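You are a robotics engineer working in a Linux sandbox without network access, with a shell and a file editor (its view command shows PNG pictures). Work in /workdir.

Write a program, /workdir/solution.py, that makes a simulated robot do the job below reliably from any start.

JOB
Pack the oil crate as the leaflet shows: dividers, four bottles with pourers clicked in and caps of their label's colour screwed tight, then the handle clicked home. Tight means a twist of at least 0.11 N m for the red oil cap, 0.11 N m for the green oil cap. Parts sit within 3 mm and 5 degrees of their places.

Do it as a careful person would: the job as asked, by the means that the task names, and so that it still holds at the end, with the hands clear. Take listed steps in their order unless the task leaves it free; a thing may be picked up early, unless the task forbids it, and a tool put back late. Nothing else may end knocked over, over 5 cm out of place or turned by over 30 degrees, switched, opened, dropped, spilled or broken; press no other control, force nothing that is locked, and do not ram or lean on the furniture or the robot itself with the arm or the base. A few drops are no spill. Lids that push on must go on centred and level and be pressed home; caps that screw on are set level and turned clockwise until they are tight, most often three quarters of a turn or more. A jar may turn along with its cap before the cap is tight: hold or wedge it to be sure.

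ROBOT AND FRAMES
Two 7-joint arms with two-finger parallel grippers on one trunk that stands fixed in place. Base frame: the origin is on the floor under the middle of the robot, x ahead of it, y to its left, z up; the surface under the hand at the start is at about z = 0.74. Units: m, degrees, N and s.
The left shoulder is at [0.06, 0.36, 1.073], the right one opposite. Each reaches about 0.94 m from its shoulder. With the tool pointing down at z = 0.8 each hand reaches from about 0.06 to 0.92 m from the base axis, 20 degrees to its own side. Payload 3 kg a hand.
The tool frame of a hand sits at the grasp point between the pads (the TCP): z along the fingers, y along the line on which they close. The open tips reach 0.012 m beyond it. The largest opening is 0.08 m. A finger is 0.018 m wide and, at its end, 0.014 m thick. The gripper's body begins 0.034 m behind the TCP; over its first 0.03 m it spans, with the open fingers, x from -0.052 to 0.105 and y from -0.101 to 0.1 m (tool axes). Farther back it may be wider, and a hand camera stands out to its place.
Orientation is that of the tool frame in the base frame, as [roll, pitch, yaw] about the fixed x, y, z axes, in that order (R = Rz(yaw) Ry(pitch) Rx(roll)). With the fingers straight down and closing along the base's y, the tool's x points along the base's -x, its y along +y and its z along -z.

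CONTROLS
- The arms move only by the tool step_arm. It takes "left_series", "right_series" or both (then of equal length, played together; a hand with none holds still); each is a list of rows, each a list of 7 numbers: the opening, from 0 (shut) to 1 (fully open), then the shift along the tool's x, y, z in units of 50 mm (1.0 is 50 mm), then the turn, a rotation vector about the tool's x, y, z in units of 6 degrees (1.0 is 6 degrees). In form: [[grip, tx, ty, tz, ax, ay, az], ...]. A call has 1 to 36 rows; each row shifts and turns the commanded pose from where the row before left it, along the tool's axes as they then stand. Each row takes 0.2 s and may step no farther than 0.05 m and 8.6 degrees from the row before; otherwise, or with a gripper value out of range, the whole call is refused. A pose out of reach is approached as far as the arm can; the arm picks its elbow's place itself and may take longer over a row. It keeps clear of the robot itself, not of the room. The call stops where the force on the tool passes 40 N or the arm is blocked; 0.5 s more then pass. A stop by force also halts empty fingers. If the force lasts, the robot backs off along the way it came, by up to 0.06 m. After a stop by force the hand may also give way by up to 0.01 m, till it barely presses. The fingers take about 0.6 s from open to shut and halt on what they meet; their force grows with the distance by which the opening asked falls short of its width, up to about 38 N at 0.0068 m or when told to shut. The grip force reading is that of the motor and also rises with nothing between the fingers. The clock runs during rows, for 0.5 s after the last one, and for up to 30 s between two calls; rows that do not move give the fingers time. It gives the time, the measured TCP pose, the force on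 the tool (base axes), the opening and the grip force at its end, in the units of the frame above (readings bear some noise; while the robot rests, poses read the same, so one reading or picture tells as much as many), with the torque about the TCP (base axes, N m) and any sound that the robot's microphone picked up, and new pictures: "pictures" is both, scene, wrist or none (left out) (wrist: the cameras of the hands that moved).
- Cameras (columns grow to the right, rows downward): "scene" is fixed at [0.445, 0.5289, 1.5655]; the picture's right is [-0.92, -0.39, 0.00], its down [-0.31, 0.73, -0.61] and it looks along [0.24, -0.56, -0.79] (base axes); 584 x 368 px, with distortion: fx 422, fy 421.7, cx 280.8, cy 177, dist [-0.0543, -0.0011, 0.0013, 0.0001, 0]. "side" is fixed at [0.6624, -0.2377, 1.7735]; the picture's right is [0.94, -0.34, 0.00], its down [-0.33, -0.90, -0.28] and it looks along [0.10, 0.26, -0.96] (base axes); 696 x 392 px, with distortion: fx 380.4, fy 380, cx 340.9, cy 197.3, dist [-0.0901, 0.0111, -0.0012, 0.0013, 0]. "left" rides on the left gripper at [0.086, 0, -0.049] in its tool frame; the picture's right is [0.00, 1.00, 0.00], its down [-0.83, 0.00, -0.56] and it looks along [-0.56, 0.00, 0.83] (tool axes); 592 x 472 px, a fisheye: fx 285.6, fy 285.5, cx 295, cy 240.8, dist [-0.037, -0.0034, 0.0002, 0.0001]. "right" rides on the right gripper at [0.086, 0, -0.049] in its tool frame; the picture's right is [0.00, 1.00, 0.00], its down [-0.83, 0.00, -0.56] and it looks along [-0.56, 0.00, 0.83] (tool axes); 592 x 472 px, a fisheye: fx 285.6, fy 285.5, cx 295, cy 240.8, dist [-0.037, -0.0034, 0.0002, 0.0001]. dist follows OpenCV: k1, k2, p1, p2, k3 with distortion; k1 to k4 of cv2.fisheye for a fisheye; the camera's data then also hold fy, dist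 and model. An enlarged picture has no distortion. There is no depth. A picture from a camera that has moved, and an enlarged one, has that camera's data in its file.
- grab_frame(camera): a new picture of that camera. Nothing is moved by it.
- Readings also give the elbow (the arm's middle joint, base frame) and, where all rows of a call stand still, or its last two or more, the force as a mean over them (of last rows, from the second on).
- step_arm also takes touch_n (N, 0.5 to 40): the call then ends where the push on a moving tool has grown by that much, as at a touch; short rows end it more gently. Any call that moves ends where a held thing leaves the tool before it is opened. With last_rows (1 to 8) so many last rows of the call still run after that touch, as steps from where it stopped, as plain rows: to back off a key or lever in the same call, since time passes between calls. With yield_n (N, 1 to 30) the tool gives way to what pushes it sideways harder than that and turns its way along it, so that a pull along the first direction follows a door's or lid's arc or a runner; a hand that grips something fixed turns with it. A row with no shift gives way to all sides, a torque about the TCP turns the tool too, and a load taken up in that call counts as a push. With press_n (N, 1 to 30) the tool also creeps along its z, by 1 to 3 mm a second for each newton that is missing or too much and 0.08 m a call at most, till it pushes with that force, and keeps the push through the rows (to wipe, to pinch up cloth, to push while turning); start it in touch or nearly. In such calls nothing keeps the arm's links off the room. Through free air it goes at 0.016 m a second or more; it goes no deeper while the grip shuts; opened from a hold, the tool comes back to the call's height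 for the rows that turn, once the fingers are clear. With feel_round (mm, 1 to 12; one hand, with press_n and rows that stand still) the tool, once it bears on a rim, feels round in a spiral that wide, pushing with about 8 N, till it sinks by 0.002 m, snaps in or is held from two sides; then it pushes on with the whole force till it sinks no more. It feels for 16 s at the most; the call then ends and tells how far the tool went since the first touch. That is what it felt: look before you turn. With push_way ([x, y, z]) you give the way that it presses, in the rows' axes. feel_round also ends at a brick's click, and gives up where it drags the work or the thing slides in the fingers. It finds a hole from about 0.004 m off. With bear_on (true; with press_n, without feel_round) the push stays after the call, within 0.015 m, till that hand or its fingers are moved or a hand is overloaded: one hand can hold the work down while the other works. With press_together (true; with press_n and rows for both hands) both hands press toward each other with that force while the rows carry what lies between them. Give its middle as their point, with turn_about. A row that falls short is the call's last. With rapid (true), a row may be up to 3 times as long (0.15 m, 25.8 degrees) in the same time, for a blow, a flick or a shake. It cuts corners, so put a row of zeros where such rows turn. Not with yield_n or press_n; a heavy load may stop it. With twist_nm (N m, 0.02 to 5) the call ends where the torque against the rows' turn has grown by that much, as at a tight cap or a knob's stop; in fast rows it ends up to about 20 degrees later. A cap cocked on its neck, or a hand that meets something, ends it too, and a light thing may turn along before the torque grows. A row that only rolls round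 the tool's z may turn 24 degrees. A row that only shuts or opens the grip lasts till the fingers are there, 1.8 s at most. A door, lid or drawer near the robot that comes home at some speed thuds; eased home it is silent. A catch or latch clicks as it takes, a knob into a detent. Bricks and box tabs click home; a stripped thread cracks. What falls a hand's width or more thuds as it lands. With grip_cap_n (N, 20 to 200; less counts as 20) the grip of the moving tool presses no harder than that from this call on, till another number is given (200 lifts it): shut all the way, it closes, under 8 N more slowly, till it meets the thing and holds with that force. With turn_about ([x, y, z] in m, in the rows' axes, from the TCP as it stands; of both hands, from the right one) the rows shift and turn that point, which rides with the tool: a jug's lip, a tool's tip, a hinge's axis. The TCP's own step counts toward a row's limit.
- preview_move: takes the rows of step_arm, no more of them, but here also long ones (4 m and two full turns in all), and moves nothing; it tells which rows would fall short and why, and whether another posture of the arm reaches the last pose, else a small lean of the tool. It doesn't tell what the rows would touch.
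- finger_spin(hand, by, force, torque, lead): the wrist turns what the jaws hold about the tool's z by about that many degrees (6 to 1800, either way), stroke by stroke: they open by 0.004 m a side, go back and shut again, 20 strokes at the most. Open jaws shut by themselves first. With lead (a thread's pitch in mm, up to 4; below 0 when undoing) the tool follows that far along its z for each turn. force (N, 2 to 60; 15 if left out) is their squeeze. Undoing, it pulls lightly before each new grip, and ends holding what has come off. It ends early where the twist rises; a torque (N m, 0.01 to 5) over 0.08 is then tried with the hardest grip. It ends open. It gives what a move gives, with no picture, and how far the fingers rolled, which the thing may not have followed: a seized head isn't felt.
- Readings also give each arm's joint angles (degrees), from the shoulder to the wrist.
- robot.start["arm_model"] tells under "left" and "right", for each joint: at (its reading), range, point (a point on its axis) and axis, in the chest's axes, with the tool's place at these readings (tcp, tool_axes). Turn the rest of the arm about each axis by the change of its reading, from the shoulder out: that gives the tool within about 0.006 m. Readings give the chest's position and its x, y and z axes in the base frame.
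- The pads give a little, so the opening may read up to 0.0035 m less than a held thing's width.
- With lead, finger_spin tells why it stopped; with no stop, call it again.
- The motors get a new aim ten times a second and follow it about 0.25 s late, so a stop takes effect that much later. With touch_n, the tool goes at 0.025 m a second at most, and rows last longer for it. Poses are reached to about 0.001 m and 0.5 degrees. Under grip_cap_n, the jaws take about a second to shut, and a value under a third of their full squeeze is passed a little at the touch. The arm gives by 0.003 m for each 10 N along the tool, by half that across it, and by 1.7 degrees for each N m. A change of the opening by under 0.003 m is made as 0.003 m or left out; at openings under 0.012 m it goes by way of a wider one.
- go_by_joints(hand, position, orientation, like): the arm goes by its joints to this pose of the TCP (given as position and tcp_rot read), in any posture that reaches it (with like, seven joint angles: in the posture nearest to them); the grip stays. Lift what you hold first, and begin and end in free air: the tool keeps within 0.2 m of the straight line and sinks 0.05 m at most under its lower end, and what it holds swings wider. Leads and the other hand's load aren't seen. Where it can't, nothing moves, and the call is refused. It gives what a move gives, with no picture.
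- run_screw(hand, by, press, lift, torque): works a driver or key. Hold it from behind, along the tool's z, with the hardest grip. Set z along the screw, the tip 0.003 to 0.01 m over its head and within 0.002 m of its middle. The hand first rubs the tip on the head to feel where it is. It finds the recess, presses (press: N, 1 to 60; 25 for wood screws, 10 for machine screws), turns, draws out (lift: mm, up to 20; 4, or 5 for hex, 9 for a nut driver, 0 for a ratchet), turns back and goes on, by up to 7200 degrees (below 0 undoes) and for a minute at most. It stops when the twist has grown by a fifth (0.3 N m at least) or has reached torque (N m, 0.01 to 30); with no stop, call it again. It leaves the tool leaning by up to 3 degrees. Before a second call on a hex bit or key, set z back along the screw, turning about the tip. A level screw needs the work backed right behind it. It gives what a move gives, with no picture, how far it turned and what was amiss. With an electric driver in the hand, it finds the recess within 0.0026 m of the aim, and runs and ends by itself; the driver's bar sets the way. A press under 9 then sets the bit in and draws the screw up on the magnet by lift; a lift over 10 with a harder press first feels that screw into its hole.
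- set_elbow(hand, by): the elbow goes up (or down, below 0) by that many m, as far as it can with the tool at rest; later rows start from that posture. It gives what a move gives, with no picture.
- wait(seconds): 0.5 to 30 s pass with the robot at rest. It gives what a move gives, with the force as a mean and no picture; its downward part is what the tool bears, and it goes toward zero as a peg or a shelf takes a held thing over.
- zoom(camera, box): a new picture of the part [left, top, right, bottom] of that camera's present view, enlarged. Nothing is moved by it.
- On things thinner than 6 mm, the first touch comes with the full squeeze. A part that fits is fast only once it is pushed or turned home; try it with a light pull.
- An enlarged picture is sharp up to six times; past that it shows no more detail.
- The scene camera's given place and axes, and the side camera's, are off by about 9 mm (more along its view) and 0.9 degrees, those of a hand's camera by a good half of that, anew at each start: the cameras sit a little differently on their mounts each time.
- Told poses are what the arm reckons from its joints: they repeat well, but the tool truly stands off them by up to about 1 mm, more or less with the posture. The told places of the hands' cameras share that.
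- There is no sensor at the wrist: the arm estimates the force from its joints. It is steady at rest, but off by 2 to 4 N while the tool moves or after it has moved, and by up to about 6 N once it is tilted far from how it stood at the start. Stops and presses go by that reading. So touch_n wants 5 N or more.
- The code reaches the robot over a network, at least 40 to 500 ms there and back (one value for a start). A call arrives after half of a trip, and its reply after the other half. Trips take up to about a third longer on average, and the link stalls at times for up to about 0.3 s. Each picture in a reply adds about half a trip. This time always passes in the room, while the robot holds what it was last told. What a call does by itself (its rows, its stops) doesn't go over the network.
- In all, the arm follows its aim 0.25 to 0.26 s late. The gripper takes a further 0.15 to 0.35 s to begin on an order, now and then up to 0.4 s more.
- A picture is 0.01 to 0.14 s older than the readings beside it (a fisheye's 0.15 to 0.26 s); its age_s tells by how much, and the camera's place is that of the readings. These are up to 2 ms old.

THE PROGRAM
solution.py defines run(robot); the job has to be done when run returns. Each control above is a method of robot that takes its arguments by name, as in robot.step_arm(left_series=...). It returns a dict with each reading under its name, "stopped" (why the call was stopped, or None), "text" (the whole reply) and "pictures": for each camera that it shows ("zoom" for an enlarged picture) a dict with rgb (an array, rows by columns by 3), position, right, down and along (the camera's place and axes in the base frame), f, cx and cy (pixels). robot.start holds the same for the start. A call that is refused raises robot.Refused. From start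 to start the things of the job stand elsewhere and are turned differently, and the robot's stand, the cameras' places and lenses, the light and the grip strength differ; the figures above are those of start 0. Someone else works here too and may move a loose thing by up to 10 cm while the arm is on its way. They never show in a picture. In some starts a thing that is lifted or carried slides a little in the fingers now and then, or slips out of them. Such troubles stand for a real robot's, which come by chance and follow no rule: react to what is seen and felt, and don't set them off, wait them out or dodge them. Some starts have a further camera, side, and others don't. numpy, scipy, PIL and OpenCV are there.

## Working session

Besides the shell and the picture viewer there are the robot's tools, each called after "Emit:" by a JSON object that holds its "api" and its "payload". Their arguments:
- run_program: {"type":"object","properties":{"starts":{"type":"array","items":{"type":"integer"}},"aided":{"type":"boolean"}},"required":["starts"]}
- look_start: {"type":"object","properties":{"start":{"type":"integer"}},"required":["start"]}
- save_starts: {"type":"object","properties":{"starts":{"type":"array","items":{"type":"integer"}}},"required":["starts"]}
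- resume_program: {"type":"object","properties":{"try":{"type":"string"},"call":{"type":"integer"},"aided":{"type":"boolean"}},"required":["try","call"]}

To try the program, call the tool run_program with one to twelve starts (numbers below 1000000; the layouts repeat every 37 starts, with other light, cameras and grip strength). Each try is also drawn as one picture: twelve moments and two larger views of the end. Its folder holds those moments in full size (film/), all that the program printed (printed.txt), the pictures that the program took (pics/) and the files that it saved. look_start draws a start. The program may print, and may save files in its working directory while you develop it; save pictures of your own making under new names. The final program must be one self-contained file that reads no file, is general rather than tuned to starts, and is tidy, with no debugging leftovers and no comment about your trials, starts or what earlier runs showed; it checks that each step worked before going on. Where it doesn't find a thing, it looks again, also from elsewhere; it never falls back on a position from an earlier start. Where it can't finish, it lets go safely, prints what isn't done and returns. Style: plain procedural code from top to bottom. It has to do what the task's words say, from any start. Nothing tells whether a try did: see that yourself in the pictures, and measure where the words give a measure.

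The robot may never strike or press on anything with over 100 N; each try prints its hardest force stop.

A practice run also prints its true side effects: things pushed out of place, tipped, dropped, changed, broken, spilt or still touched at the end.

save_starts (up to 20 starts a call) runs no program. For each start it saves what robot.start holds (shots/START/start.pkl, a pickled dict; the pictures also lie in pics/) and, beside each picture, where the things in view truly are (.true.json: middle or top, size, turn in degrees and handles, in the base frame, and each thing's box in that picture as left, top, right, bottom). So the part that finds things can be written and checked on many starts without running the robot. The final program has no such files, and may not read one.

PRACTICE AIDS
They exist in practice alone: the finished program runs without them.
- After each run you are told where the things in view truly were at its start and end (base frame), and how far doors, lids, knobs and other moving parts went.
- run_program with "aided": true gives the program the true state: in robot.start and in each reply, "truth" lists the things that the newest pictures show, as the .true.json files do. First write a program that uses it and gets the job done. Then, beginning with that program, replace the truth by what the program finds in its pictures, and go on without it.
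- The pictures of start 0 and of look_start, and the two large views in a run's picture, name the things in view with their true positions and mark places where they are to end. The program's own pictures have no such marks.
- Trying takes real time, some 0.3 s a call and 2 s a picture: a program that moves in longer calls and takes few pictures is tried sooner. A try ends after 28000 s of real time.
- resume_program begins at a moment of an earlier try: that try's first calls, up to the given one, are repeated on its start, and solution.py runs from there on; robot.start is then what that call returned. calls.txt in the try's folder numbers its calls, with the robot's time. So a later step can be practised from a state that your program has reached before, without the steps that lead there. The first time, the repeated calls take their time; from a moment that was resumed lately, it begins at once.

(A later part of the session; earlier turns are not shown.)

```bash
cd /workdir; cat src/i_job.py
```

```text
# ---------------------------------------------------------------- taking and putting

NOTHING = np.zeros((1, 3))


def way_back(tool):
    """A direction in which to draw back from a hold: along the fingers, and upward as far as the gap between them allows."""
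    return (UP - tool[2, 1] * tool[:3, 1] - tool[:3, 2]) / 2


def close_on(plan, back):
    """Brings the open fingers over the last stretch to a thing, and shuts them on it."""
    hand, thing = plan.hand, plan.thing
    pick = thing.pose @ plan.hold @ plan.lean
    move_exactly(hand, shifted(pick, back))
    if feel(hand, -back, 8):
        raise Trouble(f"the hand met something on its way to the {thing.kind}")
    set_opening(hand, 0)
    if abs(width_of(hand) - plan.width) > plan.slack:
        raise Trouble(f"the fingers didn't close well on the {thing.kind}")
    miss = inverse(tool_of(hand)) @ pick
    thing.grip = frame(miss[:3, 3] * (1, 0, 1), turn_of(miss) * (0, 1, 0)) @ inverse(plan.hold)
    thing.holder, world.held_width[hand] = hand, plan.width


def pick_up(plan):
    hand, thing = plan.hand, plan.thing
    make_way_for(hand)
    world.failed_picks.append((hand, plan.pick))
    world.opening[hand] = min(plan.width + GRIP_PLAY[family(thing)], FULL_OPENING)
    views = [look(hand, *route(hand, shifted(plan.pick, 0.04 * way_back(plan.pick))))]
    if is_round(thing):
        views = [enlarge(views[0], cloud_of(thing))]
    if not locate(thing, views, 0.008, 6, 0.0003):
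        raise Trouble(f"the {thing.kind} isn't where it was")
    thing.origin = thing.pose
    close_on(plan, 0.028 * way_back(plan.pick))
    world.failed_picks.pop()


def pass_on(plan):
    """Holds a pinched thing out to the other hand, which takes it by its top; the hand that ends up empty draws back."""
    giver, hand, thing = plan.passing.hand, plan.hand, plan.thing
    lift(giver, 0.025)
    views = [look(giver, *route(giver, plan.meeting @ plan.passing.hold))]
    world.busy.add(hand)
    world.opening[hand] = plan.width + GRIP_PLAY[family(thing)]
    try:
        for back in (0.12, 0.05):
            if not measure_grip(thing, views + [look(hand, thing.pose @ plan.hold @ frame((0, 0, -back)))], "pinch"):
                raise Trouble(f"the {thing.kind} can't be made out in the fingers")
        close_on(plan, -0.028 * (thing.pose @ plan.hold)[:3, 2])
    finally:
        for empty in filter(lambda either: not held_by(either), HANDS):
            set_opening(empty, width_of(empty) + RELEASE_PLAY)
            move(empty, world.aim[empty] @ frame((0, 0, -0.08)), stride=0.02)
    make_way_for(hand)


def take(plan):
    pick_up(plan.passing or plan)
    if plan.passing:
        pass_on(plan)


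def let_go(hand, thing, pose):
    """Opens the fingers around a thing that now rests at this pose, and draws back."""
    thing.holder = None
    relocate(thing, pose)
    set_opening(hand, world.held_width[hand] + RELEASE_PLAY)
    move(hand, shifted(world.aim[hand], 0.045 * way_back(world.aim[hand])), stride=0.02)


def set_down(plan):
    """Carries the held thing to a free place and stands it there, or as nearly as the hand can."""
    hand, thing, righted = plan.hand, plan.thing, is_toppled(plan.thing)
    lift(hand, 0.025)
    view = look(hand, *route(hand, shifted(plan.put, 0.012 * UP)))
    if righted:
        lowest = min(cloud_of(thing)[:, 2].min(), apply(tool_of(hand), HAND_CORNERS)[:, 2].min() - 0.001)
        feel(hand, (level_at(plan.target[:3, 3]) + 0.0005 - lowest) * UP, 6)
        let_go(hand, thing, thing.pose)
        inspect(thing)
        return
    if family(thing) in GRIP_RANGES and measure_grip(thing, [view, enlarge(view, cloud_of(thing))]):
        move(hand, shifted(plan.target @ inverse(thing.grip), 0.008 * UP))
    feel(hand, -0.02 * UP, 6)
    let_go(hand, thing, plan.target)
    if not locate(thing, [look(hand)], 0.008, 8, 0.0003):
        raise Trouble(f"the {thing.kind} doesn't stand where it was put")


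def free_places(thing, needed):
    """Poses at which a loose thing can stand clear of the points that are needed for other work, best first."""
    model = SHAPES[thing.kind]
    radius = np.linalg.norm(model.cloud[:, :2], axis=1).max() + 0.02 * is_toppled(thing)
    spots = thing.pose[:3, 3] + grid(span(0.5, 0.01), span(0.5, 0.01), [0])
    spots = spots[room_at(spots) > radius + 0.005]

    def distance_to(points):
        return cKDTree(points[:, :2]).query(spots[:, :2])[0] - radius

    others = distance_to(np.vstack([cloud_of(other) for other in world.things if other is not thing]))
    wanted = distance_to(np.vstack([cloud_of(other) for other in world.things if family(other) in ("crate", "divider", "handle")]))
    cost = 3 * np.linalg.norm(spots - thing.pose[:3, 3], axis=1) + ramp(others, 0.04, 0.01) + ramp(wanted, 0.11, 0.04)
    if is_toppled(thing):
        cost += 3 * ramp(others, 0.1, 0.01) + ramp(room_at(spots), 0.06, 0.03)
    cost[(others < 0.01) | (distance_to(needed[needed[:, 2] < TRAY + model.high[2] + 0.01]) < 0.018)] = np.inf
    return [upright(*spots[k, :2], level_at(spots[k])) for k in np.argsort(cost)[:400:8] if cost[k] < np.inf]


def room_to_pick(plan):
    first = plan.passing or plan
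    return apply(first.pick, hand_points(first.width + GRIP_PLAY[family(plan.thing)], 0.008))


def can_take(plan):
    """Asks the robot whether its arms can do a pick and the put that follows."""
    first = plan.passing or plan
    make_way_for(first.hand)
    ways = {first.hand: route(first.hand, first.pick)}
    for step in (plan.passing, plan) if plan.passing else ():
        ways.setdefault(step.hand, []).append(plan.meeting @ step.hold)
    ways[plan.hand] += [shifted(plan.put, 0.1 * UP), plan.put]
    return all(can_reach(hand, *poses) for hand, poses in ways.items())


def park(thing, needed=NOTHING, depth=0):
    """Stands a loose thing somewhere clear of the points that are needed for other work; tells whether anything was moved."""
    options = all_pick_options(thing)[:4 if is_round(thing) else 12]
    if options and all(option.blockers for option in options) and depth < 2:
        return any(park(other, np.vstack([needed, room_to_pick(options[0])]), depth + 1) for other in options[0].blockers)
    for place in free_places(thing, needed):
        plan = plan_move([option for option in options if not option.blockers], turned_alike(place, 20))
        if plan and not plan.blockers and can_take(plan):
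            take(plan)
            set_down(plan)
            return True
    return False


def clear_way(plan, needed=NOTHING):
    """Parks one of the things that stand in the way of a plan; tells whether it could."""
    needed = np.vstack([needed, room_to_pick(plan), apply(plan.put, hand_points(plan.width + RELEASE_PLAY, 0.008))])
    return any(park(thing, needed) for thing in sorted(plan.blockers, key=lambda thing: -SHAPES[thing.kind].high[2]))


def slide_clear(thing):
    """Does one step toward sliding a fallen part to where it can be pinched; tells whether it could."""
    plan = plan_slide(thing)
    if not plan or plan.blockers:
        return plan and clear_way(plan, plan.swept)
    hand = plan.hand
    make_way_for(hand)
    world.failed_picks.append((hand, plan.pick))
    world.opening[hand] = 0
    if not locate(thing, [look(hand, *route(hand, shifted(plan.pick, 0.04 * UP)))], 0.008, 6, 0.0003):
        raise Trouble(f"the {thing.kind} isn't where it was")
    feel(hand, -0.055 * UP, 6)
    play({hand: still(hand, 2) + rows_through(hand, [shifted(world.aim[hand], plan.way)], 0.005)}, press_n=8)
    thing.pose = plan.end.pose
    look_over_table()
    return True


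# ---------------------------------------------------------------- getting ready

LONGEST_DRAW = 0.045


def stand_up_toppled():
    """Does one step toward standing up what lies; tells whether one was needed."""
    toppled = [thing for thing in world.things if is_toppled(thing)]
    if toppled and not any(map(park, toppled)):
        raise Trouble(f"no way is found to stand up the {toppled[0].kind}")
    return bool(toppled)


def draw_tray_closer():
    """If the far divider is out of reach, draws its tray a little closer by the near one; tells whether a step was done."""
    dividers = sorted((thing for thing in world.things if thing.kind == "divider" and not thing.seat), key=lambda thing: thing.pose[0, 3])
    if len(dividers) < 2 or world.tray_drawn:
        return False
    near, far = dividers
    toward = heading(180 + wrap(yaw_of(near.pose) + 90, 180))
    picks = [far.pose @ way.hold @ way.lean for way in holds(far) if way.cost < 2.3]
    way = next((way for way in np.arange(0, LONGEST_DRAW, 0.002) for pick in picks
                if spare_reach("left", shifted(pick, way * toward)) > 0.006), LONGEST_DRAW)
    if way < 0.003:
        return False
    way = min(way + 0.01, LONGEST_DRAW)
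    plan = plan_move(all_pick_options(near), [shifted(near.pose, way * toward)], [far])
    if not plan:
        return False
    tray = min(world.trays, key=lambda tray: apart(tray, near.pose))
    swept = apply(shifted(tray, way * toward), grid(*[span(half, 0.005) for half in TRAY_HALF + 0.01], [0]))
    swept = swept[off_tray(swept) > 0]
    plan.blockers |= {thing for thing in world.things if can_park(thing) and off_tray(middle_of(thing)) > 0
                      and cKDTree(swept[:, :2]).query(cloud_of(thing)[:, :2])[0].min() < 0.004}
    if plan.blockers:
        return clear_way(plan, swept)
    take(plan)
    world.tray_drawn = True
    world.stands = [(shifted(pose, way * toward) if apart(pose, near.pose) < 0.1 else pose, *size) for pose, *size in world.stands]
    move(plan.hand, plan.put, stride=0.002)
    let_go(plan.hand, near, plan.target)
    for thing in world.things:
        if thing is not near and (abs(apply(inverse(tray), middle_of(thing))[:2]) < TRAY_HALF).all():
            thing.pose = shifted(thing.pose, way * toward)
    look_over_table()
    return True


def farther_shoulder(places):
    return np.max([np.linalg.norm(places[..., :2] - SHOULDER[hand][:2], axis=-1) for hand in HANDS], axis=0)


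def bring_crate_closer():
    """Does one step toward standing the crate where both hands reach all of it; tells whether one was needed."""
    crate = world.crate
    now = farther_shoulder(crate.pose[:3, 3])
    if now < 0.75 or any(seat.part and seat.kind != "divider" for seat in world.seats):
        return False
    footprint = grid(span(0.06, 0.01), span(0.06, 0.01), [0])
    footprint = np.vstack([footprint, grid([-0.071, 0.071], span(0.015, 0.015), [0])])
    places = crate.pose[:3, 3] + grid(span(0.25, 0.01), span(0.25, 0.01), [0])
    places = places[(room_at(places) > 0.06) & (off_tray(places) > 0) & (farther_shoulder(places) < now - 0.015)]
    loose = [thing for thing in world.things if thing is not crate and not thing.seat]
    choices = []
    for place in places:
        for turn in span(45, 15):
            target = upright(*place[:2], TABLE, yaw_of(crate.pose) + turn)
            room = room_at(apply(target, footprint)).min()
            if room > 0.005:
                local = apply(inverse(target), [middle_of(thing) for thing in loose])
                gaps = (abs(local[:, :2]) - (0.07, 0.06)).max(1) - [SHAPES[thing.kind].high[1] * 1.2 for thing in loose]
                cost = 120 * max(0, farther_shoulder(place) - 0.73) + abs(turn) / 60 + ramp(room, 0.02, 0.005)
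                cost += 2 * apart(target, crate.pose) + (2 * (gaps < 0.01) + ramp(gaps, 0.035, 0.01)).sum()
                choices.append((cost, target, {thing for thing, gap in zip(loose, gaps) if gap < 0.01}))
    options = all_pick_options(crate)
    for cost, target, in_the_way in sorted(choices, key=lambda choice: choice[0])[:20]:
        plan = plan_move(options, [target], in_the_way)
        if plan and all(map(can_park, in_the_way)) and cost < 120 * (now - 0.73):
            plan.blockers |= in_the_way
            if plan.blockers:
                return clear_way(plan, apply(target, footprint))
            take(plan)
            set_down(plan)
            return True
    return False


# ---------------------------------------------------------------- packing

# For each family: how far above its seat it begins to go in, from how much higher the seat is looked at,
# how far above the seat it may come to rest before it is made fast, and how often it is tried.
ENTRY = {"divider": 0.058, "bottle": 0.058, "pourer": 0.008, "cap": 0.0145, "handle": 0.024}
LOOK_FROM = {"divider": 0.02, "bottle": 0.015, "pourer": 0.022, "cap": 0.036, "handle": 0.015}
RESTS_WITHIN = {"divider": 0.003, "bottle": 0.004, "pourer": 0.005, "cap": 0.0115, "handle": 0.007}
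ATTEMPTS = {"divider": 4, "bottle": 4, "pourer": 6, "cap": 8, "handle": 4}

# Where the attempts aim, in the tool's axes, from the measured place.
FEELING_ROUND = np.array([(0, 0), (1.2, 0), (-1.2, 0), (0, 0), (0, 1), (0, -1), (2.4, 0), (-2.4, 0)]) / 1000

# A part that has gone in this deep is let go and looked at: it may have slid in the fingers and be home already.
SURELY_IN = 0.036

# In N m: well above the 0.11 that counts as tight.
CAP_TWIST = 0.28


def make_seats():
    """Where each part belongs, in the order of the leaflet: in the crate's axes, or in those of the part below."""
    def seat(kind, pose, stage, below=None):
        return SimpleNamespace(kind=kind, pose=pose, stage=stage, below=below, part=None, done=False)

    seats = [seat("divider", upright(0, 0, 0.008), 0), seat("divider", upright(0, 0, 0.064, 90) @ frame(turn=(180, 0, 0)), 1)]
    for x in (-0.02725, 0.02725):
        for y, colour in ((-0.02725, "green"), (0.02725, "red")):
            bottle = seat(colour + " bottle", upright(x, y, 0.008), 2)
            pourer = seat("pourer", upright(0, 0, 0.12), 3, bottle)
            seats += [bottle, pourer, seat(colour + " cap", upright(0, 0, -0.004), 4, pourer)]
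    return sorted(seats + [seat("handle", upright(0, 0, 0.036), 5)], key=lambda seat: seat.stage)


def plan_packing(seats):
    """The cheapest way to fill one of the seats, or to go on with a part that is in its seat but not yet fast."""
    plans = []
    for thing in world.things:
        fitting = [seat for seat in seats if seat.kind == thing.kind and (seat.part is thing or not (seat.part or thing.seat))]
        for hand in HANDS if fitting else ():
            options = pick_options(hand, thing)
            for seat in fitting:
                beneath = [parent_of(seat), parent_of(seat.below)] if seat.below else []
                plan = plan_move(options, turned_alike(seat_pose(seat), 15 if is_round(thing) else 180), beneath)
                if plan:
                    plan.seat, plan.turn = seat, inverse(seat_pose(seat)) @ plan.target
                    plans.append(plan)
    return min(plans, key=lambda plan: plan.cost + 0.5 * (plan.hand not in world.busy), default=None)


def aim_of(plan):
    """The tool pose that brings the held part to its seat, as both were last measured."""
    return seat_pose(plan.seat) @ plan.turn @ inverse(plan.thing.grip)


def check_crate(view):
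    if not locate(world.crate, [view], 0.006, 4, 0.001):
        raise Trouble("the crate isn't where it was")


def measure_both(plan, view):
    """Measures the held part and its seat in the same pictures, so that the camera's errors cancel."""
    thing, parent = plan.thing, parent_of(plan.seat)
    check_crate(view)
    if family(thing) not in GRIP_RANGES:
        return
    views = [view, enlarge(view, np.vstack([cloud_of(thing), cloud_in(plan.seat)]))]
    if not measure_grip(thing, views):
        raise Trouble(f"the {thing.kind} can't be made out in the fingers")
    if parent is not world.crate:
        relocate(parent, shifted(parent.pose, seat_pose(parent.seat)[:3, 3] - parent.pose[:3, 3]))
        locate(parent, views, 0.0025, 2, 0.0001)


def height_over(hand, goal):
    return tool_of(hand)[2, 3] - goal[2, 3]


def nudge_down(hand, goal, height):
    """Pushes lightly toward a height over the goal, and wiggles if that is resisted; tells whether the tool got there."""
    move_to = shifted(goal, height * UP)
    play({hand: rows_through(hand, [move_to], 0.003)})
    if is_held_up(hand):
        wiggle(hand)
    return not is_held_up(hand)


def push_down(hand, goal, rests_within):
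    """Feels down toward the goal, with a wiggle where the part sticks; tells whether it got there."""
    for _ in range(6):
        feel(hand, -(height_over(hand, goal) + 0.008) * UP, 6)
        if height_over(hand, goal) < rests_within:
            return True
        if not nudge_down(hand, goal, height_over(hand, goal) - 0.003):
            break
    return False


def ease_in(hand, goal, entry, rests_within):
    """Lowers the held part into a narrow place; tells whether it went all the way."""
    if family(held_by(hand)) == "cap":
        feel(hand, -(height_over(hand, goal) + 0.002) * UP, 6)
        return height_over(hand, goal) < rests_within
    if feel(hand, (entry + 0.004 - height_over(hand, goal)) * UP, 8):
        return False
    return (all(nudge_down(hand, goal, max(entry - depth, rests_within)) for depth in (0.003, 0.006))
            and push_down(hand, goal, rests_within))


def lower_into_seat(plan):
    hand, kind = plan.hand, family(plan.thing)
    over = (ENTRY[kind] + LOOK_FROM[kind]) * UP
    packed = np.vstack([cloud_of(thing) for thing in world.things if thing.seat or thing is world.crate])
    lift(hand, 0.025)
    clear = shifted(aim_of(plan), (packed[:, 2].max() + 0.03 - cloud_in(plan.seat)[:, 2].min()) * UP)
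    check_crate(look(hand, *route(hand, within_reach(hand, clear))))
    for aside in FEELING_ROUND[:ATTEMPTS[kind]]:
        measure_both(plan, look(hand, *route_down(hand, shifted(aim_of(plan), over))))
        goal = aim_of(plan) @ frame((*aside, 0))
        move_exactly(hand, shifted(goal, over))
        if ease_in(hand, goal, ENTRY[kind], RESTS_WITHIN[kind]) or height_over(hand, goal) < ENTRY[kind] - SURELY_IN:
            return
        move(hand, shifted(goal, over), stride=0.02)
    raise Trouble(f"the {plan.thing.kind} won't go in")


def click_home(hand):
    """Presses the held part into its seat; tells whether it was heard to click."""
    return any("snap" in play({hand: still(hand, 10)}, press_n=30)["text"] for _ in range(2))


def twists_hard(hand, turn):
    """Turns the gripped cap slowly, bearing down on it so that the crate stays put; tells whether the twist rose."""
    reply = play({hand: still(hand, 3) + turning(hand, 3, turn // 3)}, press_n=20, twist_nm=CAP_TWIST)
    return "torque" in (reply["stopped"] or "")


def screw_tight(hand):
    """Runs the held cap down its three turns of thread; tells whether it was found tight twice at one angle.

    The bottle turns along till it wedges in its cell, so it is turned back toward the middle of that play.
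    """
    x, y, _ = world.aim[hand][:3, 3]
    play({hand: turning(hand, 7, 4)}, press_n=5)
    held_by(hand).holder = None
    call("finger_spin", hand=hand, by=930, torque=CAP_TWIST, lead=3)
    for _ in range(5):
        place = vec(x, y, tool_of(hand)[2, 3])
        set_opening(hand, GRIP_WIDTH["cap"] + RELEASE_PLAY)
        move(hand, tool_pose(place, middle_yaw(hand, place) + 50))
        set_opening(hand, 0)
        if twists_hard(hand, 99):
            play({hand: turning(hand, -1.5, 2)})
            if twists_hard(hand, 12):
                play({hand: turning(hand, -1.5, 2)})
                return True
    return False


def is_home(hand, seat):
    """Looks at a part that was just let go; tells whether it sits right in its seat."""
    view = look(hand)
    if family(seat.part) == "divider":
        place, (yaw, _) = world.aim[hand][:3, 3] + 0.045 * UP, angles_of(hand, world.aim[hand])
        across = tool_pose(place, yaw + np.copysign(70, middle_yaw(hand, place) - yaw))
        views = [view, look(hand, *route(hand, across))]
    else:
        views = [view, enlarge(view, cloud_of(seat.part))]
    if family(seat.part) == "cap":
        about_cap = frame(tool_of(hand)[:3, 3])
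        relocate(world.crate, fit_pose(world.crate, [view], (0.003, 0.003, 0, 0, 0, 24), (0.003, 0.003, 0.0005, 0, 0, 4), about_cap)[0])
    if not (locate(world.crate, [view], 0.006, 4, 0.001) and locate(seat.part, views, 0.004, 4, 0.003)):
        raise Trouble(f"the {seat.kind} isn't seen in its place")
    miss = middle_of(seat.part) - apply(seat_pose(seat), SHAPES[seat.kind].middle)
    if np.linalg.norm(miss[:2]) > 0.005 or miss[2] > 0.003:
        return False
    relocate(seat.part, shifted(seat.part.pose, -miss[2] * UP))
    return True


def pack(plan):
    hand, thing, seat = plan.hand, plan.thing, plan.seat
    again = seat.part is thing
    take(plan)
    if not again:
        lower_into_seat(plan)
        thing.seat, seat.part = seat, thing
    if family(thing) == "cap":
        fast = tilt_of(tool_of(hand)) > 178.5 and screw_tight(hand)
    elif family(thing) in ("pourer", "handle"):
        fast = click_home(hand) or again
    else:
        fast = not again or push_down(hand, aim_of(plan), RESTS_WITHIN[family(thing)])
    height = 0 if fast else max(0, height_over(hand, aim_of(plan)))
    let_go(hand, thing, shifted(seat_pose(seat) @ plan.turn, height * UP))
    seat.done = is_home(hand, seat) and fast
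    if again and not seat.done:
        raise Trouble(f"the {thing.kind} isn't fast in its place")


def work_on(seats):
    """Does the next thing that brings one of these seats closer to being done."""
    if stand_up_toppled() or draw_tray_closer() or bring_crate_closer():
        return
    plan = plan_packing([seat for seat in seats if seat.part] or seats)
    if plan and not plan.blockers:
        pack(plan)
    elif not (plan and clear_way(plan) or any(can_park(thing) and park(thing) or slide_clear(thing) for thing in world.things if has_fallen(thing))):
        raise Trouble(f"no way is found to pack a {seats[0].kind}")


def put_back(thing):
    """Returns a held thing to where it was taken; if it was turned upright since, it is stood on a free place."""
    hand, around = thing.holder, obstacles()
    rest = resting(thing.kind, (180 * (thing.grip[2, 2] > 0), 0, 0))
    targets = [thing.origin]
    if tilt_of(thing.origin @ inverse(thing.grip)) < 180 - STEEPEST_LEAN:
        targets = [target @ rest for place in free_places(thing, NOTHING) for target in turned_alike(place, 30)]
    target = min(targets, key=lambda target: round(min(99, rate(hand, target @ inverse(thing.grip), world.held_width[hand], around)[0])))
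    goal, entry = target @ inverse(thing.grip), STANDS[thing.kind][1] - 0.005 if thing.kind in STANDS else 0.002
    make_way_for(hand)
    move(hand, *route(hand, shifted(goal, (entry + 0.03) * UP)))
    ease_in(hand, goal, entry, 0.002)
    let_go(hand, thing, target)


def free_hands():
    for hand in HANDS:
        if held_by(hand):
            put_back(held_by(hand))
        elif world.opening[hand] == 0:
            set_opening(hand, width_of(hand) + RELEASE_PLAY)


def clear_hands():
    for hand in HANDS:
        send_home(hand)


# ---------------------------------------------------------------- the whole job

MOST_STEPS = 90
MOST_TROUBLES = 10


def begin(robot):
    world.robot, world.reading = robot, dict(robot.start)
    world.aim = {hand: tool_of(hand) for hand in HANDS}
    world.mount = {hand: NOMINAL_MOUNT for hand in HANDS}
    world.wood = {hand: np.zeros(3, np.float32) for hand in HANDS}
    world.opening = {hand: FULL_OPENING for hand in HANDS}
    world.held_width, world.busy = {}, set()
    world.things, world.trays, world.stands, world.crate = [], [], [], None
    world.fixtures, world.tray_drawn, world.failed_picks = NOTHING, False, []
    world.seats = make_seats()


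def run(robot):
    begin(robot)
    must_look, troubles = True, 0
    for _ in range(MOST_STEPS):
        if not open_seats() or troubles == MOST_TROUBLES:
            break
        try:
            if must_look:
                free_hands()
                look_over_table()
            must_look = False
            work_on(open_seats())
        except (Trouble, robot.Refused) as trouble:
            print(f"Trouble: {trouble}.")
            must_look, troubles = True, troubles + 1
    for last_step in (free_hands, free_hands, clear_hands):
        try:
            last_step()
        except (Trouble, robot.Refused) as trouble:
            print(f"Trouble: {trouble}.")
    undone = [seat.kind for seat in world.seats if not seat.done]
    print("Not done: " + ", ".join(undone) + "." if undone else "The crate is packed.")
```

```bash
cd /workdir; cat src/c_fit.py; cat dev/t44.py; cat dev/t42.py
```

```text
def ramp(values, zero, one):
    return np.clip((values - zero) / (one - zero), 0, 1)


def tint_map(view, tint):
    """How much each pixel looks like a material, judged against the wood of the table."""
    if tint not in view.maps:
        light, red, yellow = np.moveaxis(view.image - world.wood[view.hand], 2, 0)
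        pale = ramp(red, -0.05, -0.1) * ramp(red, -0.3, -0.22) * ramp(yellow, -0.07, -0.13)
        if tint == "red":
            likeness = ramp(red, 0.2, 0.4) * ramp(yellow - 0.3 * red, -0.14, -0.24)
        elif tint == "green":
            likeness = ramp(red, -0.2, -0.36)
        elif tint == "white":
            likeness = pale * (0.6 + 0.4 * ramp(light, -0.5, -0.2))
        elif tint == "pine":
            likeness = ramp(red, 0.035, 0.075) * ramp(red, 0.38, 0.3) * ramp(yellow, -0.04, 0.02) * ramp(yellow, 0.34, 0.26)
        elif tint == "walnut":
            likeness = ramp(red + 0.4 * yellow, 0.03, 0.08) * ramp(red, 0.42, 0.32) * ramp(light, 0.0, -0.2) * ramp(yellow, 0.34, 0.26)
        elif tint == "brass":
            likeness = ramp(yellow - red, 0.05, 0.16) * ramp(red, -0.2, -0.12)
        elif tint == "glass":
            likeness = ramp(red, -0.02, -0.06) * ramp(red, -0.26, -0.18) * ramp(yellow, -0.1, -0.04) * ramp(light, -0.9, -0.6)
        elif tint == "table":
            likeness = ramp(abs(red), 0.1, 0.06) * ramp(abs(yellow - 0.01), 0.12, 0.07) * ramp(light, -0.6, -0.4)
        elif tint == "tray":
            likeness = ramp(light, -0.2, -0.35) * ramp(yellow, -0.08, -0.14)
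        elif tint == "bright":
            likeness = light + 2 * yellow
        else:
            likeness = np.ones_like(light)
        view.maps[tint] = likeness.astype(np.float32)
    return view.maps[tint]


# ---------------------------------------------------------------- fitting edges

def pose_in(thing, view):
    """Where a thing was when the picture was taken: a held one rides with its tool."""
    return view.tool @ thing.grip if thing.holder == view.hand else thing.pose


def in_sight(view, points, apart_from):
    """Which points are in the picture and behind neither the hand nor a known thing."""
    eye = camera_of(view)[:3, 3]
    seen = in_picture(view, project(view, points)) & ~behind_hand(view, points)
    for other in world.things:
        if other is not apart_from and seen.any():
            back = inverse(pose_in(other, view))
            own_eye, own_points = apply(back, eye), apply(back, points)
            near = seen & hidden(own_eye, own_points, [SHAPES[other.kind].hull])
            if near.any():
                seen[near] = ~hidden(own_eye, own_points[near], SHAPES[other.kind].solids)
    return seen


def outline(view, thing, pose, limit=400):
    """Samples of the edges that the thing would show at this pose, in its own axes."""
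    model = SHAPES[thing.kind]
    eye = apply(inverse(pose), camera_of(view)[:3, 3])
    first, second = [((eye - model.points) * face).sum(1) > 0 for face in model.faces]
    keep = np.flatnonzero(np.where(model.smooth, first != second, first | second))
    keep = keep[~hidden(eye, model.points[keep], model.solids)]
    keep = keep[in_sight(view, apply(pose, model.points[keep]), thing)]
    keep = keep[np.unique(np.linspace(0, len(keep) - 1, min(limit, len(keep))).astype(int))]
    return SimpleNamespace(view=view, points=model.points[keep], tangents=model.tangents[keep], tints=model.tints[keep],
                           inward=-(model.faces[0] + model.faces[1])[keep], crease=(first & second)[keep])


def trace(edges, pose):
    """Pixel places of edge samples at a pose in the camera's axes, and their normals toward the inside."""
    spots = pixels(edges.view, apply(pose, edges.points))
    along = pixels(edges.view, apply(pose, edges.points + 1e-4 * edges.tangents)) - spots
    inward = pixels(edges.view, apply(pose, edges.points + 1e-4 * edges.inward)) - spots
    normals = along[:, ::-1] * [1, -1] / (np.linalg.norm(along, axis=1)[:, None] + 1e-12)
    return spots, normals * np.where((normals * inward).sum(1) < 0, -1, 1)[:, None]


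def tint_at(edges, spots):
    likeness = np.zeros(spots.shape[:-1], np.float32)
    for tint in set(edges.tints):
        likeness[edges.tints == tint] = sample(tint_map(edges.view, tint), spots[edges.tints == tint])
    return likeness


def contrast(edges, spots, normals, gap):
    """The step across each sample, and how well the colours on its two sides suit the thing."""
    image = edges.view.image
    spots, near, far = [values.astype(np.float32) for values in (spots, gap * normals, np.maximum(gap, 2.5) * normals)]
    step = np.sqrt((sample(image, spots + near) - sample(image, spots - near)) ** 2 @ np.ones(3, np.float32))
    inner, outer = tint_at(edges, spots + far), tint_at(edges, spots - far)
    either = edges.crease[:, None] | (edges.tints == "any")[:, None]
    return step, 0.15 + 0.85 * np.where(either, np.maximum(inner, outer), inner * (1 - 0.4 * outer))


def slopes(all_edges, poses, values, free):
    """How the samples' pixels move with each of the free values."""
    moved = []
    for nudged in [values] + [values + 1e-5 * np.eye(len(values))[k] for k in free]:
        moved.append(np.vstack([pixels(edges.view, apply(pose, edges.points)) for edges, pose in zip(all_edges, poses(nudged))]))
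    rates = (np.stack(moved[1:], -1) - moved[0][..., None]) / 1e-5
    return np.split(rates, np.cumsum([len(edges.points) for edges in all_edges])[:-1])


def search(all_edges, poses, values, ranges):
    """Tries a grid of values within the ranges and returns those under which the edges show best."""
    free = np.flatnonzero(ranges)
    count = {1: 20, 2: 12, 3: 7, 4: 4}[len(free)]
    tries = grid(*[span(ranges[k], ranges[k] / count) for k in free])
    score = np.zeros(len(tries))
    for edges, pose, rates in zip(all_edges, poses(values), slopes(all_edges, poses, values, free)):
        spots, normals = trace(edges, pose)
        stride = np.linalg.norm(np.einsum("nik,ni->nk", rates, normals) * ranges[free] / count, axis=1)
        gap = np.clip(0.7 * stride, 1.3, 8)[:, None, None]
        step, suits = contrast(edges, spots[:, None] + tries @ rates.swapaxes(1, 2), normals[:, None], gap)
        score += ramp(stride, 0, 0.3 * stride.max() + 1e-9) @ (step / (step + 0.15) * suits)
    best = values.copy()
    best[free] += tries[np.argmax(score * (1 - 0.03 * ((tries / ranges[free]) ** 2).sum(1)))]
    return best


def nearest_edge(edges, pose, window):
    """Offset in pixels to the likeliest edge across each sample, and a weight for it."""
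    spots, normals = trace(edges, pose)
    offsets = span(2 * window + 1, 0.5)
    line = spots[:, None] + normals[:, None] * offsets[:, None]
    sideways = normals[:, None, ::-1] * [1, -1]
    step, suits = np.mean([contrast(edges, line + k * sideways, normals[:, None], 1.0) for k in (-1.2, 0, 1.2)], axis=0)
    peak = (step >= np.roll(step, -1, 1)) & (step > np.roll(step, 1, 1))
    peak[:, [0, -1]] = False
    best = np.clip((peak * suits * step / (step + 0.15) * np.exp(-0.5 * (offsets / window) ** 2)).argmax(1), 1, len(offsets) - 2)
    rows = np.arange(len(best))
    before, top, after = step[rows, best - 1], step[rows, best], step[rows, best + 1]
    offset = offsets[best] + peak[rows, best] * 0.25 * (before - after) / np.minimum(before - 2 * top + after, -1e-6)
    return offset, peak[rows, best] * suits[rows, best] * ramp(top, 0.025, 0.1), normals


def settle(all_edges, poses, values, spreads, windows):
    """Robust least squares on the edges; returns the values and the share of the samples that agree."""
    free = np.flatnonzero(spreads)
    values, start = values.copy(), values[free]
    for window in windows:
        found = [nearest_edge(edges, pose, window) for edges, pose in zip(all_edges, poses(values))]
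        offset, weight, normals = [np.concatenate(part) for part in zip(*found)]
        rates = np.einsum("nik,ni->nk", np.vstack(slopes(all_edges, poses, values, free)), normals)
        stiffness, change = 1 / spreads[free] ** 2, np.zeros(len(free))
        for scale in (1, 0.6, 0.4):
            weighted = rates.T * weight / (1 + ((offset - rates @ change) / (window * scale)) ** 2) ** 2
            change = np.linalg.solve(weighted @ rates + np.diag(stiffness), weighted @ offset + stiffness * (start - values[free]))
        values[free] += change
    return values, np.mean(weight * ramp(abs(offset - rates @ change), 2.0, 1.0))


def fit_pose(thing, views, ranges, spreads, pivot=None):
    """Fits a thing to its edges. Ranges and spreads are shifts and turns in the pivot's axes.

    Returns the pose (of a held thing: in the tool's axes), how well it fits, and how many samples told.
    """
    pose = thing.grip if thing.holder else thing.pose
    pivot = frame(apply(pose, SHAPES[thing.kind].middle)) if pivot is None else pivot
    bases = [pose_in(thing, view) @ inverse(pose) for view in views]
    ranges, spreads = np.array(ranges, float), np.array(spreads, float)
    quality = count = 0
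    for scale in (1, 0.25, 0):
        if scale and not ranges.any():
            continue
        seen = [(outline(view, thing, base @ pose, 400 if scale == 0 else 40 + 120 // len(views)), inverse(camera_of(view)) @ base)
                for view, base in zip(views, bases)]
        seen = [(edges, lens) for edges, lens in seen if len(edges.points) > 5]
        if not seen:
            return pose, 0, 0

        def moved(values):
            return pivot @ frame(values[:3], values[3:]) @ inverse(pivot) @ pose

        def poses(values):
            changed = moved(values)
            return [lens @ changed for _, lens in seen]

        all_edges = [edges for edges, _ in seen]
        if scale:
            values = search(all_edges, poses, np.zeros(6), ranges * scale)
        else:
            values, quality = settle(all_edges, poses, np.zeros(6), spreads, (3, 2, 1.5))
            count = sum(len(edges.points) for edges in all_edges)
        pose = moved(values)
    return pose, quality, count


def finger_edges(view, with_palm):
    half = vec(0, view.width / 2, 0, 0, view.width / 2, 0)
    lines = [(FINGER_EDGES + half) * [1, side, 1, 1, side, 1] for side in (1, -1)] + [PALM_EDGE] * (2 * with_palm)
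    starts, ends = np.vstack(lines)[:, :3], np.vstack(lines)[:, 3:]
    points = np.vstack([starts + part * (ends - starts) for part in np.linspace(0, 1, 6)])
    tangents = np.tile((ends - starts) / np.linalg.norm(ends - starts, axis=1)[:, None], (6, 1))
    seen = in_picture(view, pixels(view, apply(inverse(world.mount[view.hand]), points)))
    return SimpleNamespace(view=view, points=points[seen], tangents=tangents[seen], inward=tangents[seen],
                           tints=np.full(seen.sum(), "any"), crease=np.ones(seen.sum(), bool))


def remounted(hand, values):
    """The camera's mount after a shift, and a turn about the grasp point."""
    return frame(values[:3], values[3:6]) @ world.mount[hand]


def calibrate_on_fingers(hand, views):
    for ranges in (vec(0.018, 0.014, 0.024, 0, 0, 0), vec(0.004, 0.004, 0.004, 0, 0, 0), None):
        all_edges = [finger_edges(view, True) for view in views]

        def poses(values):
            return [inverse(remounted(hand, values))] * len(views)

        if ranges is None:
            values, quality = settle(all_edges, poses, np.zeros(6), vec(0.01, 0.01, 0.01, 0.6, 0.6, 0.6), (3, 2, 1.5, 1.2, 1.2))
        else:
            values = search(all_edges, poses, np.zeros(6), ranges)
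        world.mount[hand] = remounted(hand, values)
    return quality


def calibrate_on_crate(hand, views):
    """Trims the mount so that the fingers still fit and all views agree on one place of the crate."""
    crate = world.crate
    on_fingers = [finger_edges(view, False) for view in views]
    on_crate = [edges for edges in (outline(view, crate, crate.pose) for view in views) if len(edges.points) > 30]

    def poses(values):
        back = inverse(remounted(hand, values))
        pose = crate.pose @ frame(values[6:9], (0, 0, values[9]))
        return [back] * len(on_fingers) + [back @ inverse(edges.view.tool) @ pose for edges in on_crate]

    spreads = vec(0.001, 0.001, 0.001, 0.4, 0.4, 0.4, 0.002, 0.002, 0.001, 1)
    values, _ = settle(on_fingers + on_crate, poses, np.zeros(10), spreads, (2.5, 2, 1.5, 1.2, 1.2))
    world.mount[hand] = remounted(hand, values)
    return values


def measure_wood(hand, views):
    """The colour that this hand's camera gives the table."""
    points = grid(np.arange(0.58, 0.9, 0.01), np.arange(-0.5, 0.45, 0.01), [TABLE])
    colours = np.vstack([sample(view.image, project(view, points))[in_sight(view, points, None)] for view in views])
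    light, red, yellow = colours.T
    world.wood[hand] = np.median(colours[(light > np.percentile(light, 40)) & (yellow > 0.12) & (yellow < 0.5) & (abs(red - 0.15) < 0.17)], axis=0)
from t43 import *
for a in eval(sys.argv[1]): caps(*a[:3],top='any',H=a[3]);trial(str(a))
"""caches first held-fit records with views: t42.py FAMILY RUN..."""
from fv import *
fam=sys.argv[1];out=[]
for d in sorted(sum([glob.glob('/workdir/runs/%s_*'%a) for a in sys.argv[2:]],[])):
    t=d.split('/')[-1]
    try: R=load(t)
    except Exception: continue
    seen=set();last=None
    for k,r in enumerate(R):
        if not(held(r) and kind(r).endswith(fam)) or r['n'] in seen or not r['truth']: continue
        seen.add(r['n']);first=last is None or r['n']-last>12;last=r['n']
        if not first: continue
        try: P=[(h,picture(t,n,c),place,w) for (n,c),h,place,w in r['views']]
        except Exception: continue
        nxt=[x for x in R[k:k+6] if x['n']==r['n'] and not held(x)]
        out.append((r,P,nxt[0] if nxt else None))
pickle.dump(out,open(f'/tmp/held_{fam}.pkl','wb'));print(len(out))
```

```bash
cd /workdir; cat dev/hook.py; cat dev/fv.py; cat build.py; ls runs | tail -50 | tr '\n' ' '
```

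```text
# ======== dev hook ========
import pickle,copy,time,traceback,base64
np.set_printoptions(linewidth=220,suppress=True,precision=2)
DEV=SimpleNamespace(n=0,truth={},fits=[],stop=globals().get('STOP_STAGE',9),last=None,t0=time.process_time(),aided=False,events=[],qs=[])
KINDS={'oil gift crate':'crate','slotted divider':'divider','sesame oil bottle':'red bottle','perilla oil bottle':'green bottle','oil pourer':'pourer','red oil cap':'red cap','green oil cap':'green cap','crate handle':'handle'}
def log(*a):
    with open('log.txt','a') as f: print('%d %.0fs'%(DEV.n,world.reading.get('clock',0)),*a,file=f)
def extra(r): return [l[:110] for l in r['text'].split('\n') if not l.startswith(('clock','left_','right_','chest','left joints','right joints','left ','right ','stops so far'))]
def nearest_truth(kind,p):
    c=[t for t in (DEV.last or []) if KINDS.get(t['name'])==kind]
    return min(c,key=lambda t:np.linalg.norm(t['centre']-p)) if c else None
def err(thing):
    t=nearest_truth(thing.kind,middle_of(thing))
    if not t: return ''
    return 'err %s yaw %.1f tilt %.1f/%s'%(((middle_of(thing)-t['centre'])*1e3).round(1),0 if is_round(thing) else wrap(yaw_of(thing.pose)-t['yaw'],180),tilt_of(thing.pose),t['tilt'])
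class Spy:
    def __init__(s,r): s.r=r;s.start=r.start;s.Refused=r.Refused
    def __getattr__(s,name):
        def f(**k):
            r=getattr(s.r,name)(**k);DEV.n+=1
            if r.get('pictures'):
                for c,p in r['pictures'].items(): p['ref']=(int(p['rgb'][::7,::7].astype(int).sum()),c)
                if 'truth' in r and name!='zoom': DEV.last=r['truth']
            DEV.text=r.get('text','')
            if name!='preview_move':
                h='left' if 'left_series' in k or k.get('hand')=='left' else 'right'
                e=extra(r);o={a:b for a,b in k.items() if 'series' not in a and a not in('pictures','camera','box')}
                if (e or o) and h+'_position' in r: world.reading['clock']=r['clock'];log('   ',h[0],name if name!='step_arm' else '',o,r[h+'_position'],r[h+'_tcp_rot'],'F',r[h+'_wrist_force'],'w',r[h+'_gripper_width'],*(['T',r[h+'_torque']] if 'twist_nm' in k or name=='finger_spin' else []),[x.replace('the force on the tool changed by as much as was asked','TOUCH').split('; the commanded')[0] for x in e])
            return r
        return f
_make_view=make_view
def make_view(hand,picture,place,width):
    v=_make_view(hand,picture,place,width);v.ref=(picture.get('ref'),hand,list(place),width);return v
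def snapshot(): return copy.deepcopy({k:(v if k!='things' else v) for k,v in vars(world).items() if k not in('robot','reading')})
def plain(o,memo):
    if id(o) in memo: return memo[id(o)]
    if isinstance(o,(Thing,SimpleNamespace)):
        n=memo[id(o)]=SimpleNamespace();n.__dict__.update({k:plain(v,memo) for k,v in vars(o).items()});n.is_thing=isinstance(o,Thing);return n
    if isinstance(o,list): return [plain(x,memo) for x in o]
    if isinstance(o,dict): return {k:plain(v,memo) for k,v in o.items()}
    return o.copy() if isinstance(o,(np.ndarray,set)) else o
def unplain(o,memo):
    if id(o) in memo: return memo[id(o)]
    if isinstance(o,SimpleNamespace):
        n=memo[id(o)]=Thing(None,None) if o.is_thing else SimpleNamespace();n.__dict__.update({k:unplain(v,memo) for k,v in vars(o).items() if k!='is_thing'});return n
    if isinstance(o,list): return [unplain(x,memo) for x in o]
    if isinstance(o,dict): return {k:unplain(v,memo) for k,v in o.items()}
    return o
def state(light=False): return plain({k:v for k,v in vars(world).items() if k not in(('robot','reading','room','fixtures') if light else ('robot','reading'))},{})
_fit_pose=fit_pose
def fit_pose(thing,views,ranges,spreads,pivot=None):
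    r=_fit_pose(thing,views,ranges,spreads,pivot);DEV.q=r[1:];DEV.qs.append(r[1:])
    if thing in world.things and len(views)<=2 and len(DEV.qs)<3:
        with open('fits.pkl','ab') as f: pickle.dump(dict(n=DEV.n,world=state(True),i=world.things.index(thing),views=[v.ref for v in views],args=(ranges,spreads,pivot),result=r,truth=DEV.last),f)
    return r
_locate=locate
def locate(thing,views,*a,**k):
    p=thing.pose.copy();DEV.q=(0,0);DEV.qs=[];ok=_locate(thing,views,*a,**k)
    if len(views)<=2 or not ok: log('  locate',thing.kind,ok,'q %.2f n %d'%max(DEV.qs),'moved',((thing.pose[:3,3]-p[:3,3])*1e3).round(1),err(thing))
    return ok
_measure_grip=measure_grip
def measure_grip(thing,views,*a):
    g=thing.grip.copy();DEV.qs=[];ok=_measure_grip(thing,views,*a);c=thing.grip@inverse(g)
    log('  grip',thing.kind,ok,'q %.2f n %d'%DEV.qs[0],*(['wide %.2f'%max(DEV.qs[1:])[0]] if DEV.qs[1:] else []),'change',(c[:3,3]*1e3).round(1),turn_of(c).round(1),err(thing));return ok
_take=take
def take(plan):
    y,l=angles_of(plan.hand,plan.pick);y2,l2=angles_of(plan.hand,plan.put)
    log('TAKE',plan.hand,plan.thing.kind,plan.pick[:3,3].round(3).tolist(),'yaw %.0f lean %.0f'%(y,np.linalg.norm(l)),'->',getattr(plan,'seat',None) and 'seat' or 'table',plan.put[:3,3].round(3).tolist(),'yaw %.0f lean %.0f cost %.1f'%(y2,np.linalg.norm(l2),plan.cost))
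    _take(plan);log('  width',width_of(plan.hand),'J',plan.hand[0],world.reading[plan.hand+'_joint angles'])
_ease=ease_in
def ease_in(hand,goal,entry,within):
    DEV.w=[];ok=_ease(hand,goal,entry,within);log('  EASE',held_by(hand).kind,ok,'h %.1f'%(height_over(hand,goal)*1e3),'J',hand[0],world.reading[hand+'_joint angles'],'wiggles',DEV.w);return ok
_home=is_home
def is_home(hand,seat):
    ok=_home(hand,seat);c=nearest_truth('crate',middle_of(world.crate));log('  HOME',seat.kind,ok,((middle_of(seat.part)-apply(seat_pose(seat),SHAPES[seat.kind].middle))*1e3).round(1),c and (c['centre'][:2],c['yaw']));return ok
_wiggle=wiggle
def wiggle(hand):
    z=tool_of(hand)[2,3];_wiggle(hand);DEV.w.append('%.4f>%.1f'%(z,(z-tool_of(hand)[2,3])*1e3))
_inspect=inspect
def inspect(thing,*a):
    DEV.qs=[];_inspect(thing,*a);t=world.things[-1];log('INSPECT',t.kind,middle_of(t).round(3).tolist(),'q %.2f'%max(DEV.qs)[0],err(t))
_can=can_reach
def can_reach(hand,*g):
    r=_can(hand,*g)
    if not r: log('  cannot reach',DEV.text[:200])
    return r
_stock=take_stock
def take_stock(views):
    m=_stock(views);log('STOCK missing',m,[(t.kind,middle_of(t).round(3).tolist(),round(tilt_of(t.pose))) for t in world.things if not t.seat and (5<tilt_of(t.pose)<175 or abs(cloud_of(t)[:,2].min()-level_at(middle_of(t)))>.002)]);return m
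_Tinit=Trouble.__init__
def _ti(s,m): _Tinit(s,m);log('TROUBLE',m)
Trouble.__init__=_ti
class Stop(BaseException): pass
_work_on=work_on
def work_on(seats):
    pickle.dump(state(),open('state%04d.pkl'%DEV.n,'wb'));log('STATE stage',seats[0].stage,'cpu %.0f'%(time.process_time()-DEV.t0))
    if seats[0].stage>=DEV.stop: raise Stop()
    _work_on(seats)
_begin=begin
def begin(robot):
    _begin(robot)
    if globals().get('RESUME'):
        DEV.n=RESUME[0];vars(world).update(unplain(pickle.loads(base64.b64decode(RESUME[1])),{}))
        world.failed_picks=getattr(world,'failed_picks',[])
        for x in world.seats: x.done=getattr(x,'done',bool(x.part))
        real=look_over_table;g=globals()
        def once(): g['look_over_table']=real
        if not globals().get('RELOOK'): g['look_over_table']=once
def verdict(robot):
    T={}
    for c in ('scene','side','left','right'):
        try: r=robot.grab_frame(camera=c)
        except Exception: continue
        for t in r.get('truth',[]): T[t['name'],tuple(t['centre'])]=t
    T=list(T.values());C=[t for t in T if t['name']=='oil gift crate']
    if not C: return
    back=inverse(upright(*C[0]['centre'][:2],.74,C[0]['yaw']));out=[]
    Z={'divider':36,'bottle':72,'pourer':138.5,'cap':139,'handle':116}
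    for t in T:
        k=KINDS.get(t['name'],t['name']);f=k.split()[-1]
        if f not in Z: continue
        p=apply(back,t['centre'])*1e3;e=np.r_[abs(p[:2])-(27.25 if f in('bottle','pourer','cap') else 0),p[2]-Z[f]]
        y=0 if f in('cap','pourer') else wrap(t['yaw']-C[0]['yaw'],90 if f=='divider' else 180)
        if abs(e).max()>2.4 or abs(y)>3.5 or 2.5<t['tilt']<177.5: out.append('%s %s y%.0f t%s'%(k,e.round(0),y,t['tilt']) if abs(e).max()<25 else k+' OUT')
    log('VERDICT',len(T),out);print('VERDICT',len(T),out if len(out)<5 else len(out))
_run=run
def run(robot):
    robot=Spy(robot);DEV.last=robot.start.get('truth')
    try: _run(robot)
    except Stop: pass
    except Exception: log(traceback.format_exc());print(traceback.format_exc()[-600:])
    if 'truth' in robot.start: verdict(robot)
_call=call
DEV.seen={}
def call(control,**k):
    r=_call(control,**k)
    if 'truth' in r and r.get('pictures') and control!='zoom':
        for t in world.things:
            x=nearest_truth(t.kind,middle_of(t))
            if x and not t.seat and 0.012<np.linalg.norm(x['centre']-middle_of(t))<.13 and DEV.seen.get(id(t))!=tuple(x['centre']) and (t.holder or not any(np.linalg.norm(x['centre']-middle_of(o))<.008 for o in world.things)):
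                DEV.seen[id(t)]=tuple(x['centre']);log('TRUTH',t.kind,t.holder,'off by',((x['centre']-middle_of(t))*1e3).round(),'tilt',x['tilt'])
    return r
_pass_on=pass_on
def pass_on(plan):
    log('PASS',plan.thing.kind,'by',plan.passing.hand,'w %.1f'%(width_of(plan.passing.hand)*1e3));_pass_on(plan)
_plan_slide=plan_slide
def plan_slide(thing):
    p=_plan_slide(thing);log('SLIDE',thing.kind,p and ((p.way*1e3).round(),round(float(p.cost),1),[b.kind for b in p.blockers]));return p
"""replay of logged fits: load(try) -> records; setup(rec) -> thing, views"""
from base import *
import json,base
def load(t):
    R=[]
    with open(f'/workdir/runs/{t}/fits.pkl','rb') as f:
        while True:
            try: R.append(pickle.load(f));R[-1]['try']=t
            except EOFError: return R
def unplain(o,memo):
    if id(o) in memo: return memo[id(o)]
    if isinstance(o,SimpleNamespace):
        n=memo[id(o)]=Thing(None,None) if o.is_thing else SimpleNamespace();n.__dict__.update({k:unplain(v,memo) for k,v in vars(o).items() if k!='is_thing'});return n
    if isinstance(o,list): return [unplain(x,memo) for x in o]
    if isinstance(o,dict): return {k:unplain(v,memo) for k,v in o.items()}
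    return o
INDEX={}
def picture(t,n,c):
    if (t,c) not in INDEX:
        INDEX[t,c]={int(cv2.imread(f)[::7,::7].astype(int).sum()):f[:-4] for f in glob.glob(f'/workdir/runs/{t}/pics/*_{c}.png')}
    b=INDEX[t,c].get(n) or f'/workdir/runs/{t}/pics/{n:03d}_{c}';p=json.load(open(b+'.json'));p['rgb']=cv2.imread(b+'.png')[...,::-1].copy();return p
def setup(r):
    vars(world).update(unplain(r['world'],{}));vs=[]
    for (n,c),h,place,w in r['views']:
        p=picture(r['try'],n,c);v=make_view(h,p,place,w);v.rgb=p['rgb'];vs.append(v)
    return world.things[r['i']],vs
def kind(r): return r['world']['things'][r['i']].kind
def held(r): return bool(r['world']['things'][r['i']].holder)
def apply_result(t,res):
    if t.holder: t.grip=res[0]
    else: t.pose=res[0]
def show(recs,out='a',cols=4,size=460,refit=False):
    ims=[];lab=[]
    for r in recs:
        t,vs=setup(r);res=fit_pose(t,vs,*r['args']) if refit else r['result'];apply_result(t,res)
        ims.append(overlay(vs[-1],t,None,size));lab.append('%s %d %s q%.2f'%(r['try'][-7:],r['n'],t.kind,res[1]))
    montage(ims,cols,f'/workdir/view/{out}.png',None,lab)
if __name__=='__main__':
    recs=[]
    for a in sys.argv[1:]:
        t,ns=a.split(':');recs+=[r for r in load(t) if r['n'] in map(int,ns.split(','))]
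    show(recs)
def load_state(t,n):
    vars(world).update(unplain(pickle.load(open(f'/workdir/runs/{t}/state{n:04d}.pkl','rb')),{}))
    world.reading={h+k:v for h in HANDS for k,v in (('_position',world.aim[h][:3,3]),('_tcp_rot',Rotation.from_matrix(world.aim[h][:3,:3]).as_euler('xyz',degrees=True)),('_gripper_width',world.opening[h]))}
"""build.py [dev] [stop=N] [resume=TRY:CALL] [relook] [extra files...]: concatenates src/*.py (and dev files) into solution.py"""
import glob,sys,base64
text=''.join(open(f).read() for f in sorted(glob.glob('/workdir/src/[a-z]_*.py')))
for a in sys.argv[1:]:
    if a.startswith('stop='): text+='\nSTOP_STAGE=%s\n'%a[5:]
    if a=='relook': text+='\nRELOOK=True\n'
    if a.startswith('resume='):
        t,n=a[7:].split(':');text+='\nRESUME=(%d,%r)\n'%(int(n),base64.b64encode(open('/workdir/runs/%s/state%04d.pkl'%(t,int(n)),'rb').read()))
if 'dev' in sys.argv: text+='\n\n'+open('/workdir/dev/hook.py').read()
for f in sys.argv[1:]:
    if f.endswith('.py'): text+='\n\n'+open(f).read()
open('/workdir/solution.py','w').write(text)
compile(text,'solution.py','exec');print(len(text.split('\n')),'lines')
036_start16 036_start19 036_start2 036_start20 036_start3 036_start4 036_start5 036_start7 036_start8 037_start13 037_start20 037_start3 038_start2 038_start3 038_start4 038_start5 039_start13 039_start14 039_start7 039_start8 040_start7 041_start39 041_start44 041_start45 041_start51 042_start52 042_start53 042_start54 042_start55 042_start56 042_start57 042_start58 042_start59 042_start60 042_start61 043_start54 044_start54 045_start54 046_start62 046_start63 046_start64 046_start65 046_start66 046_start67 046_start68 046_start69 046_start70 046_start71 046_start72 046_start73 
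```

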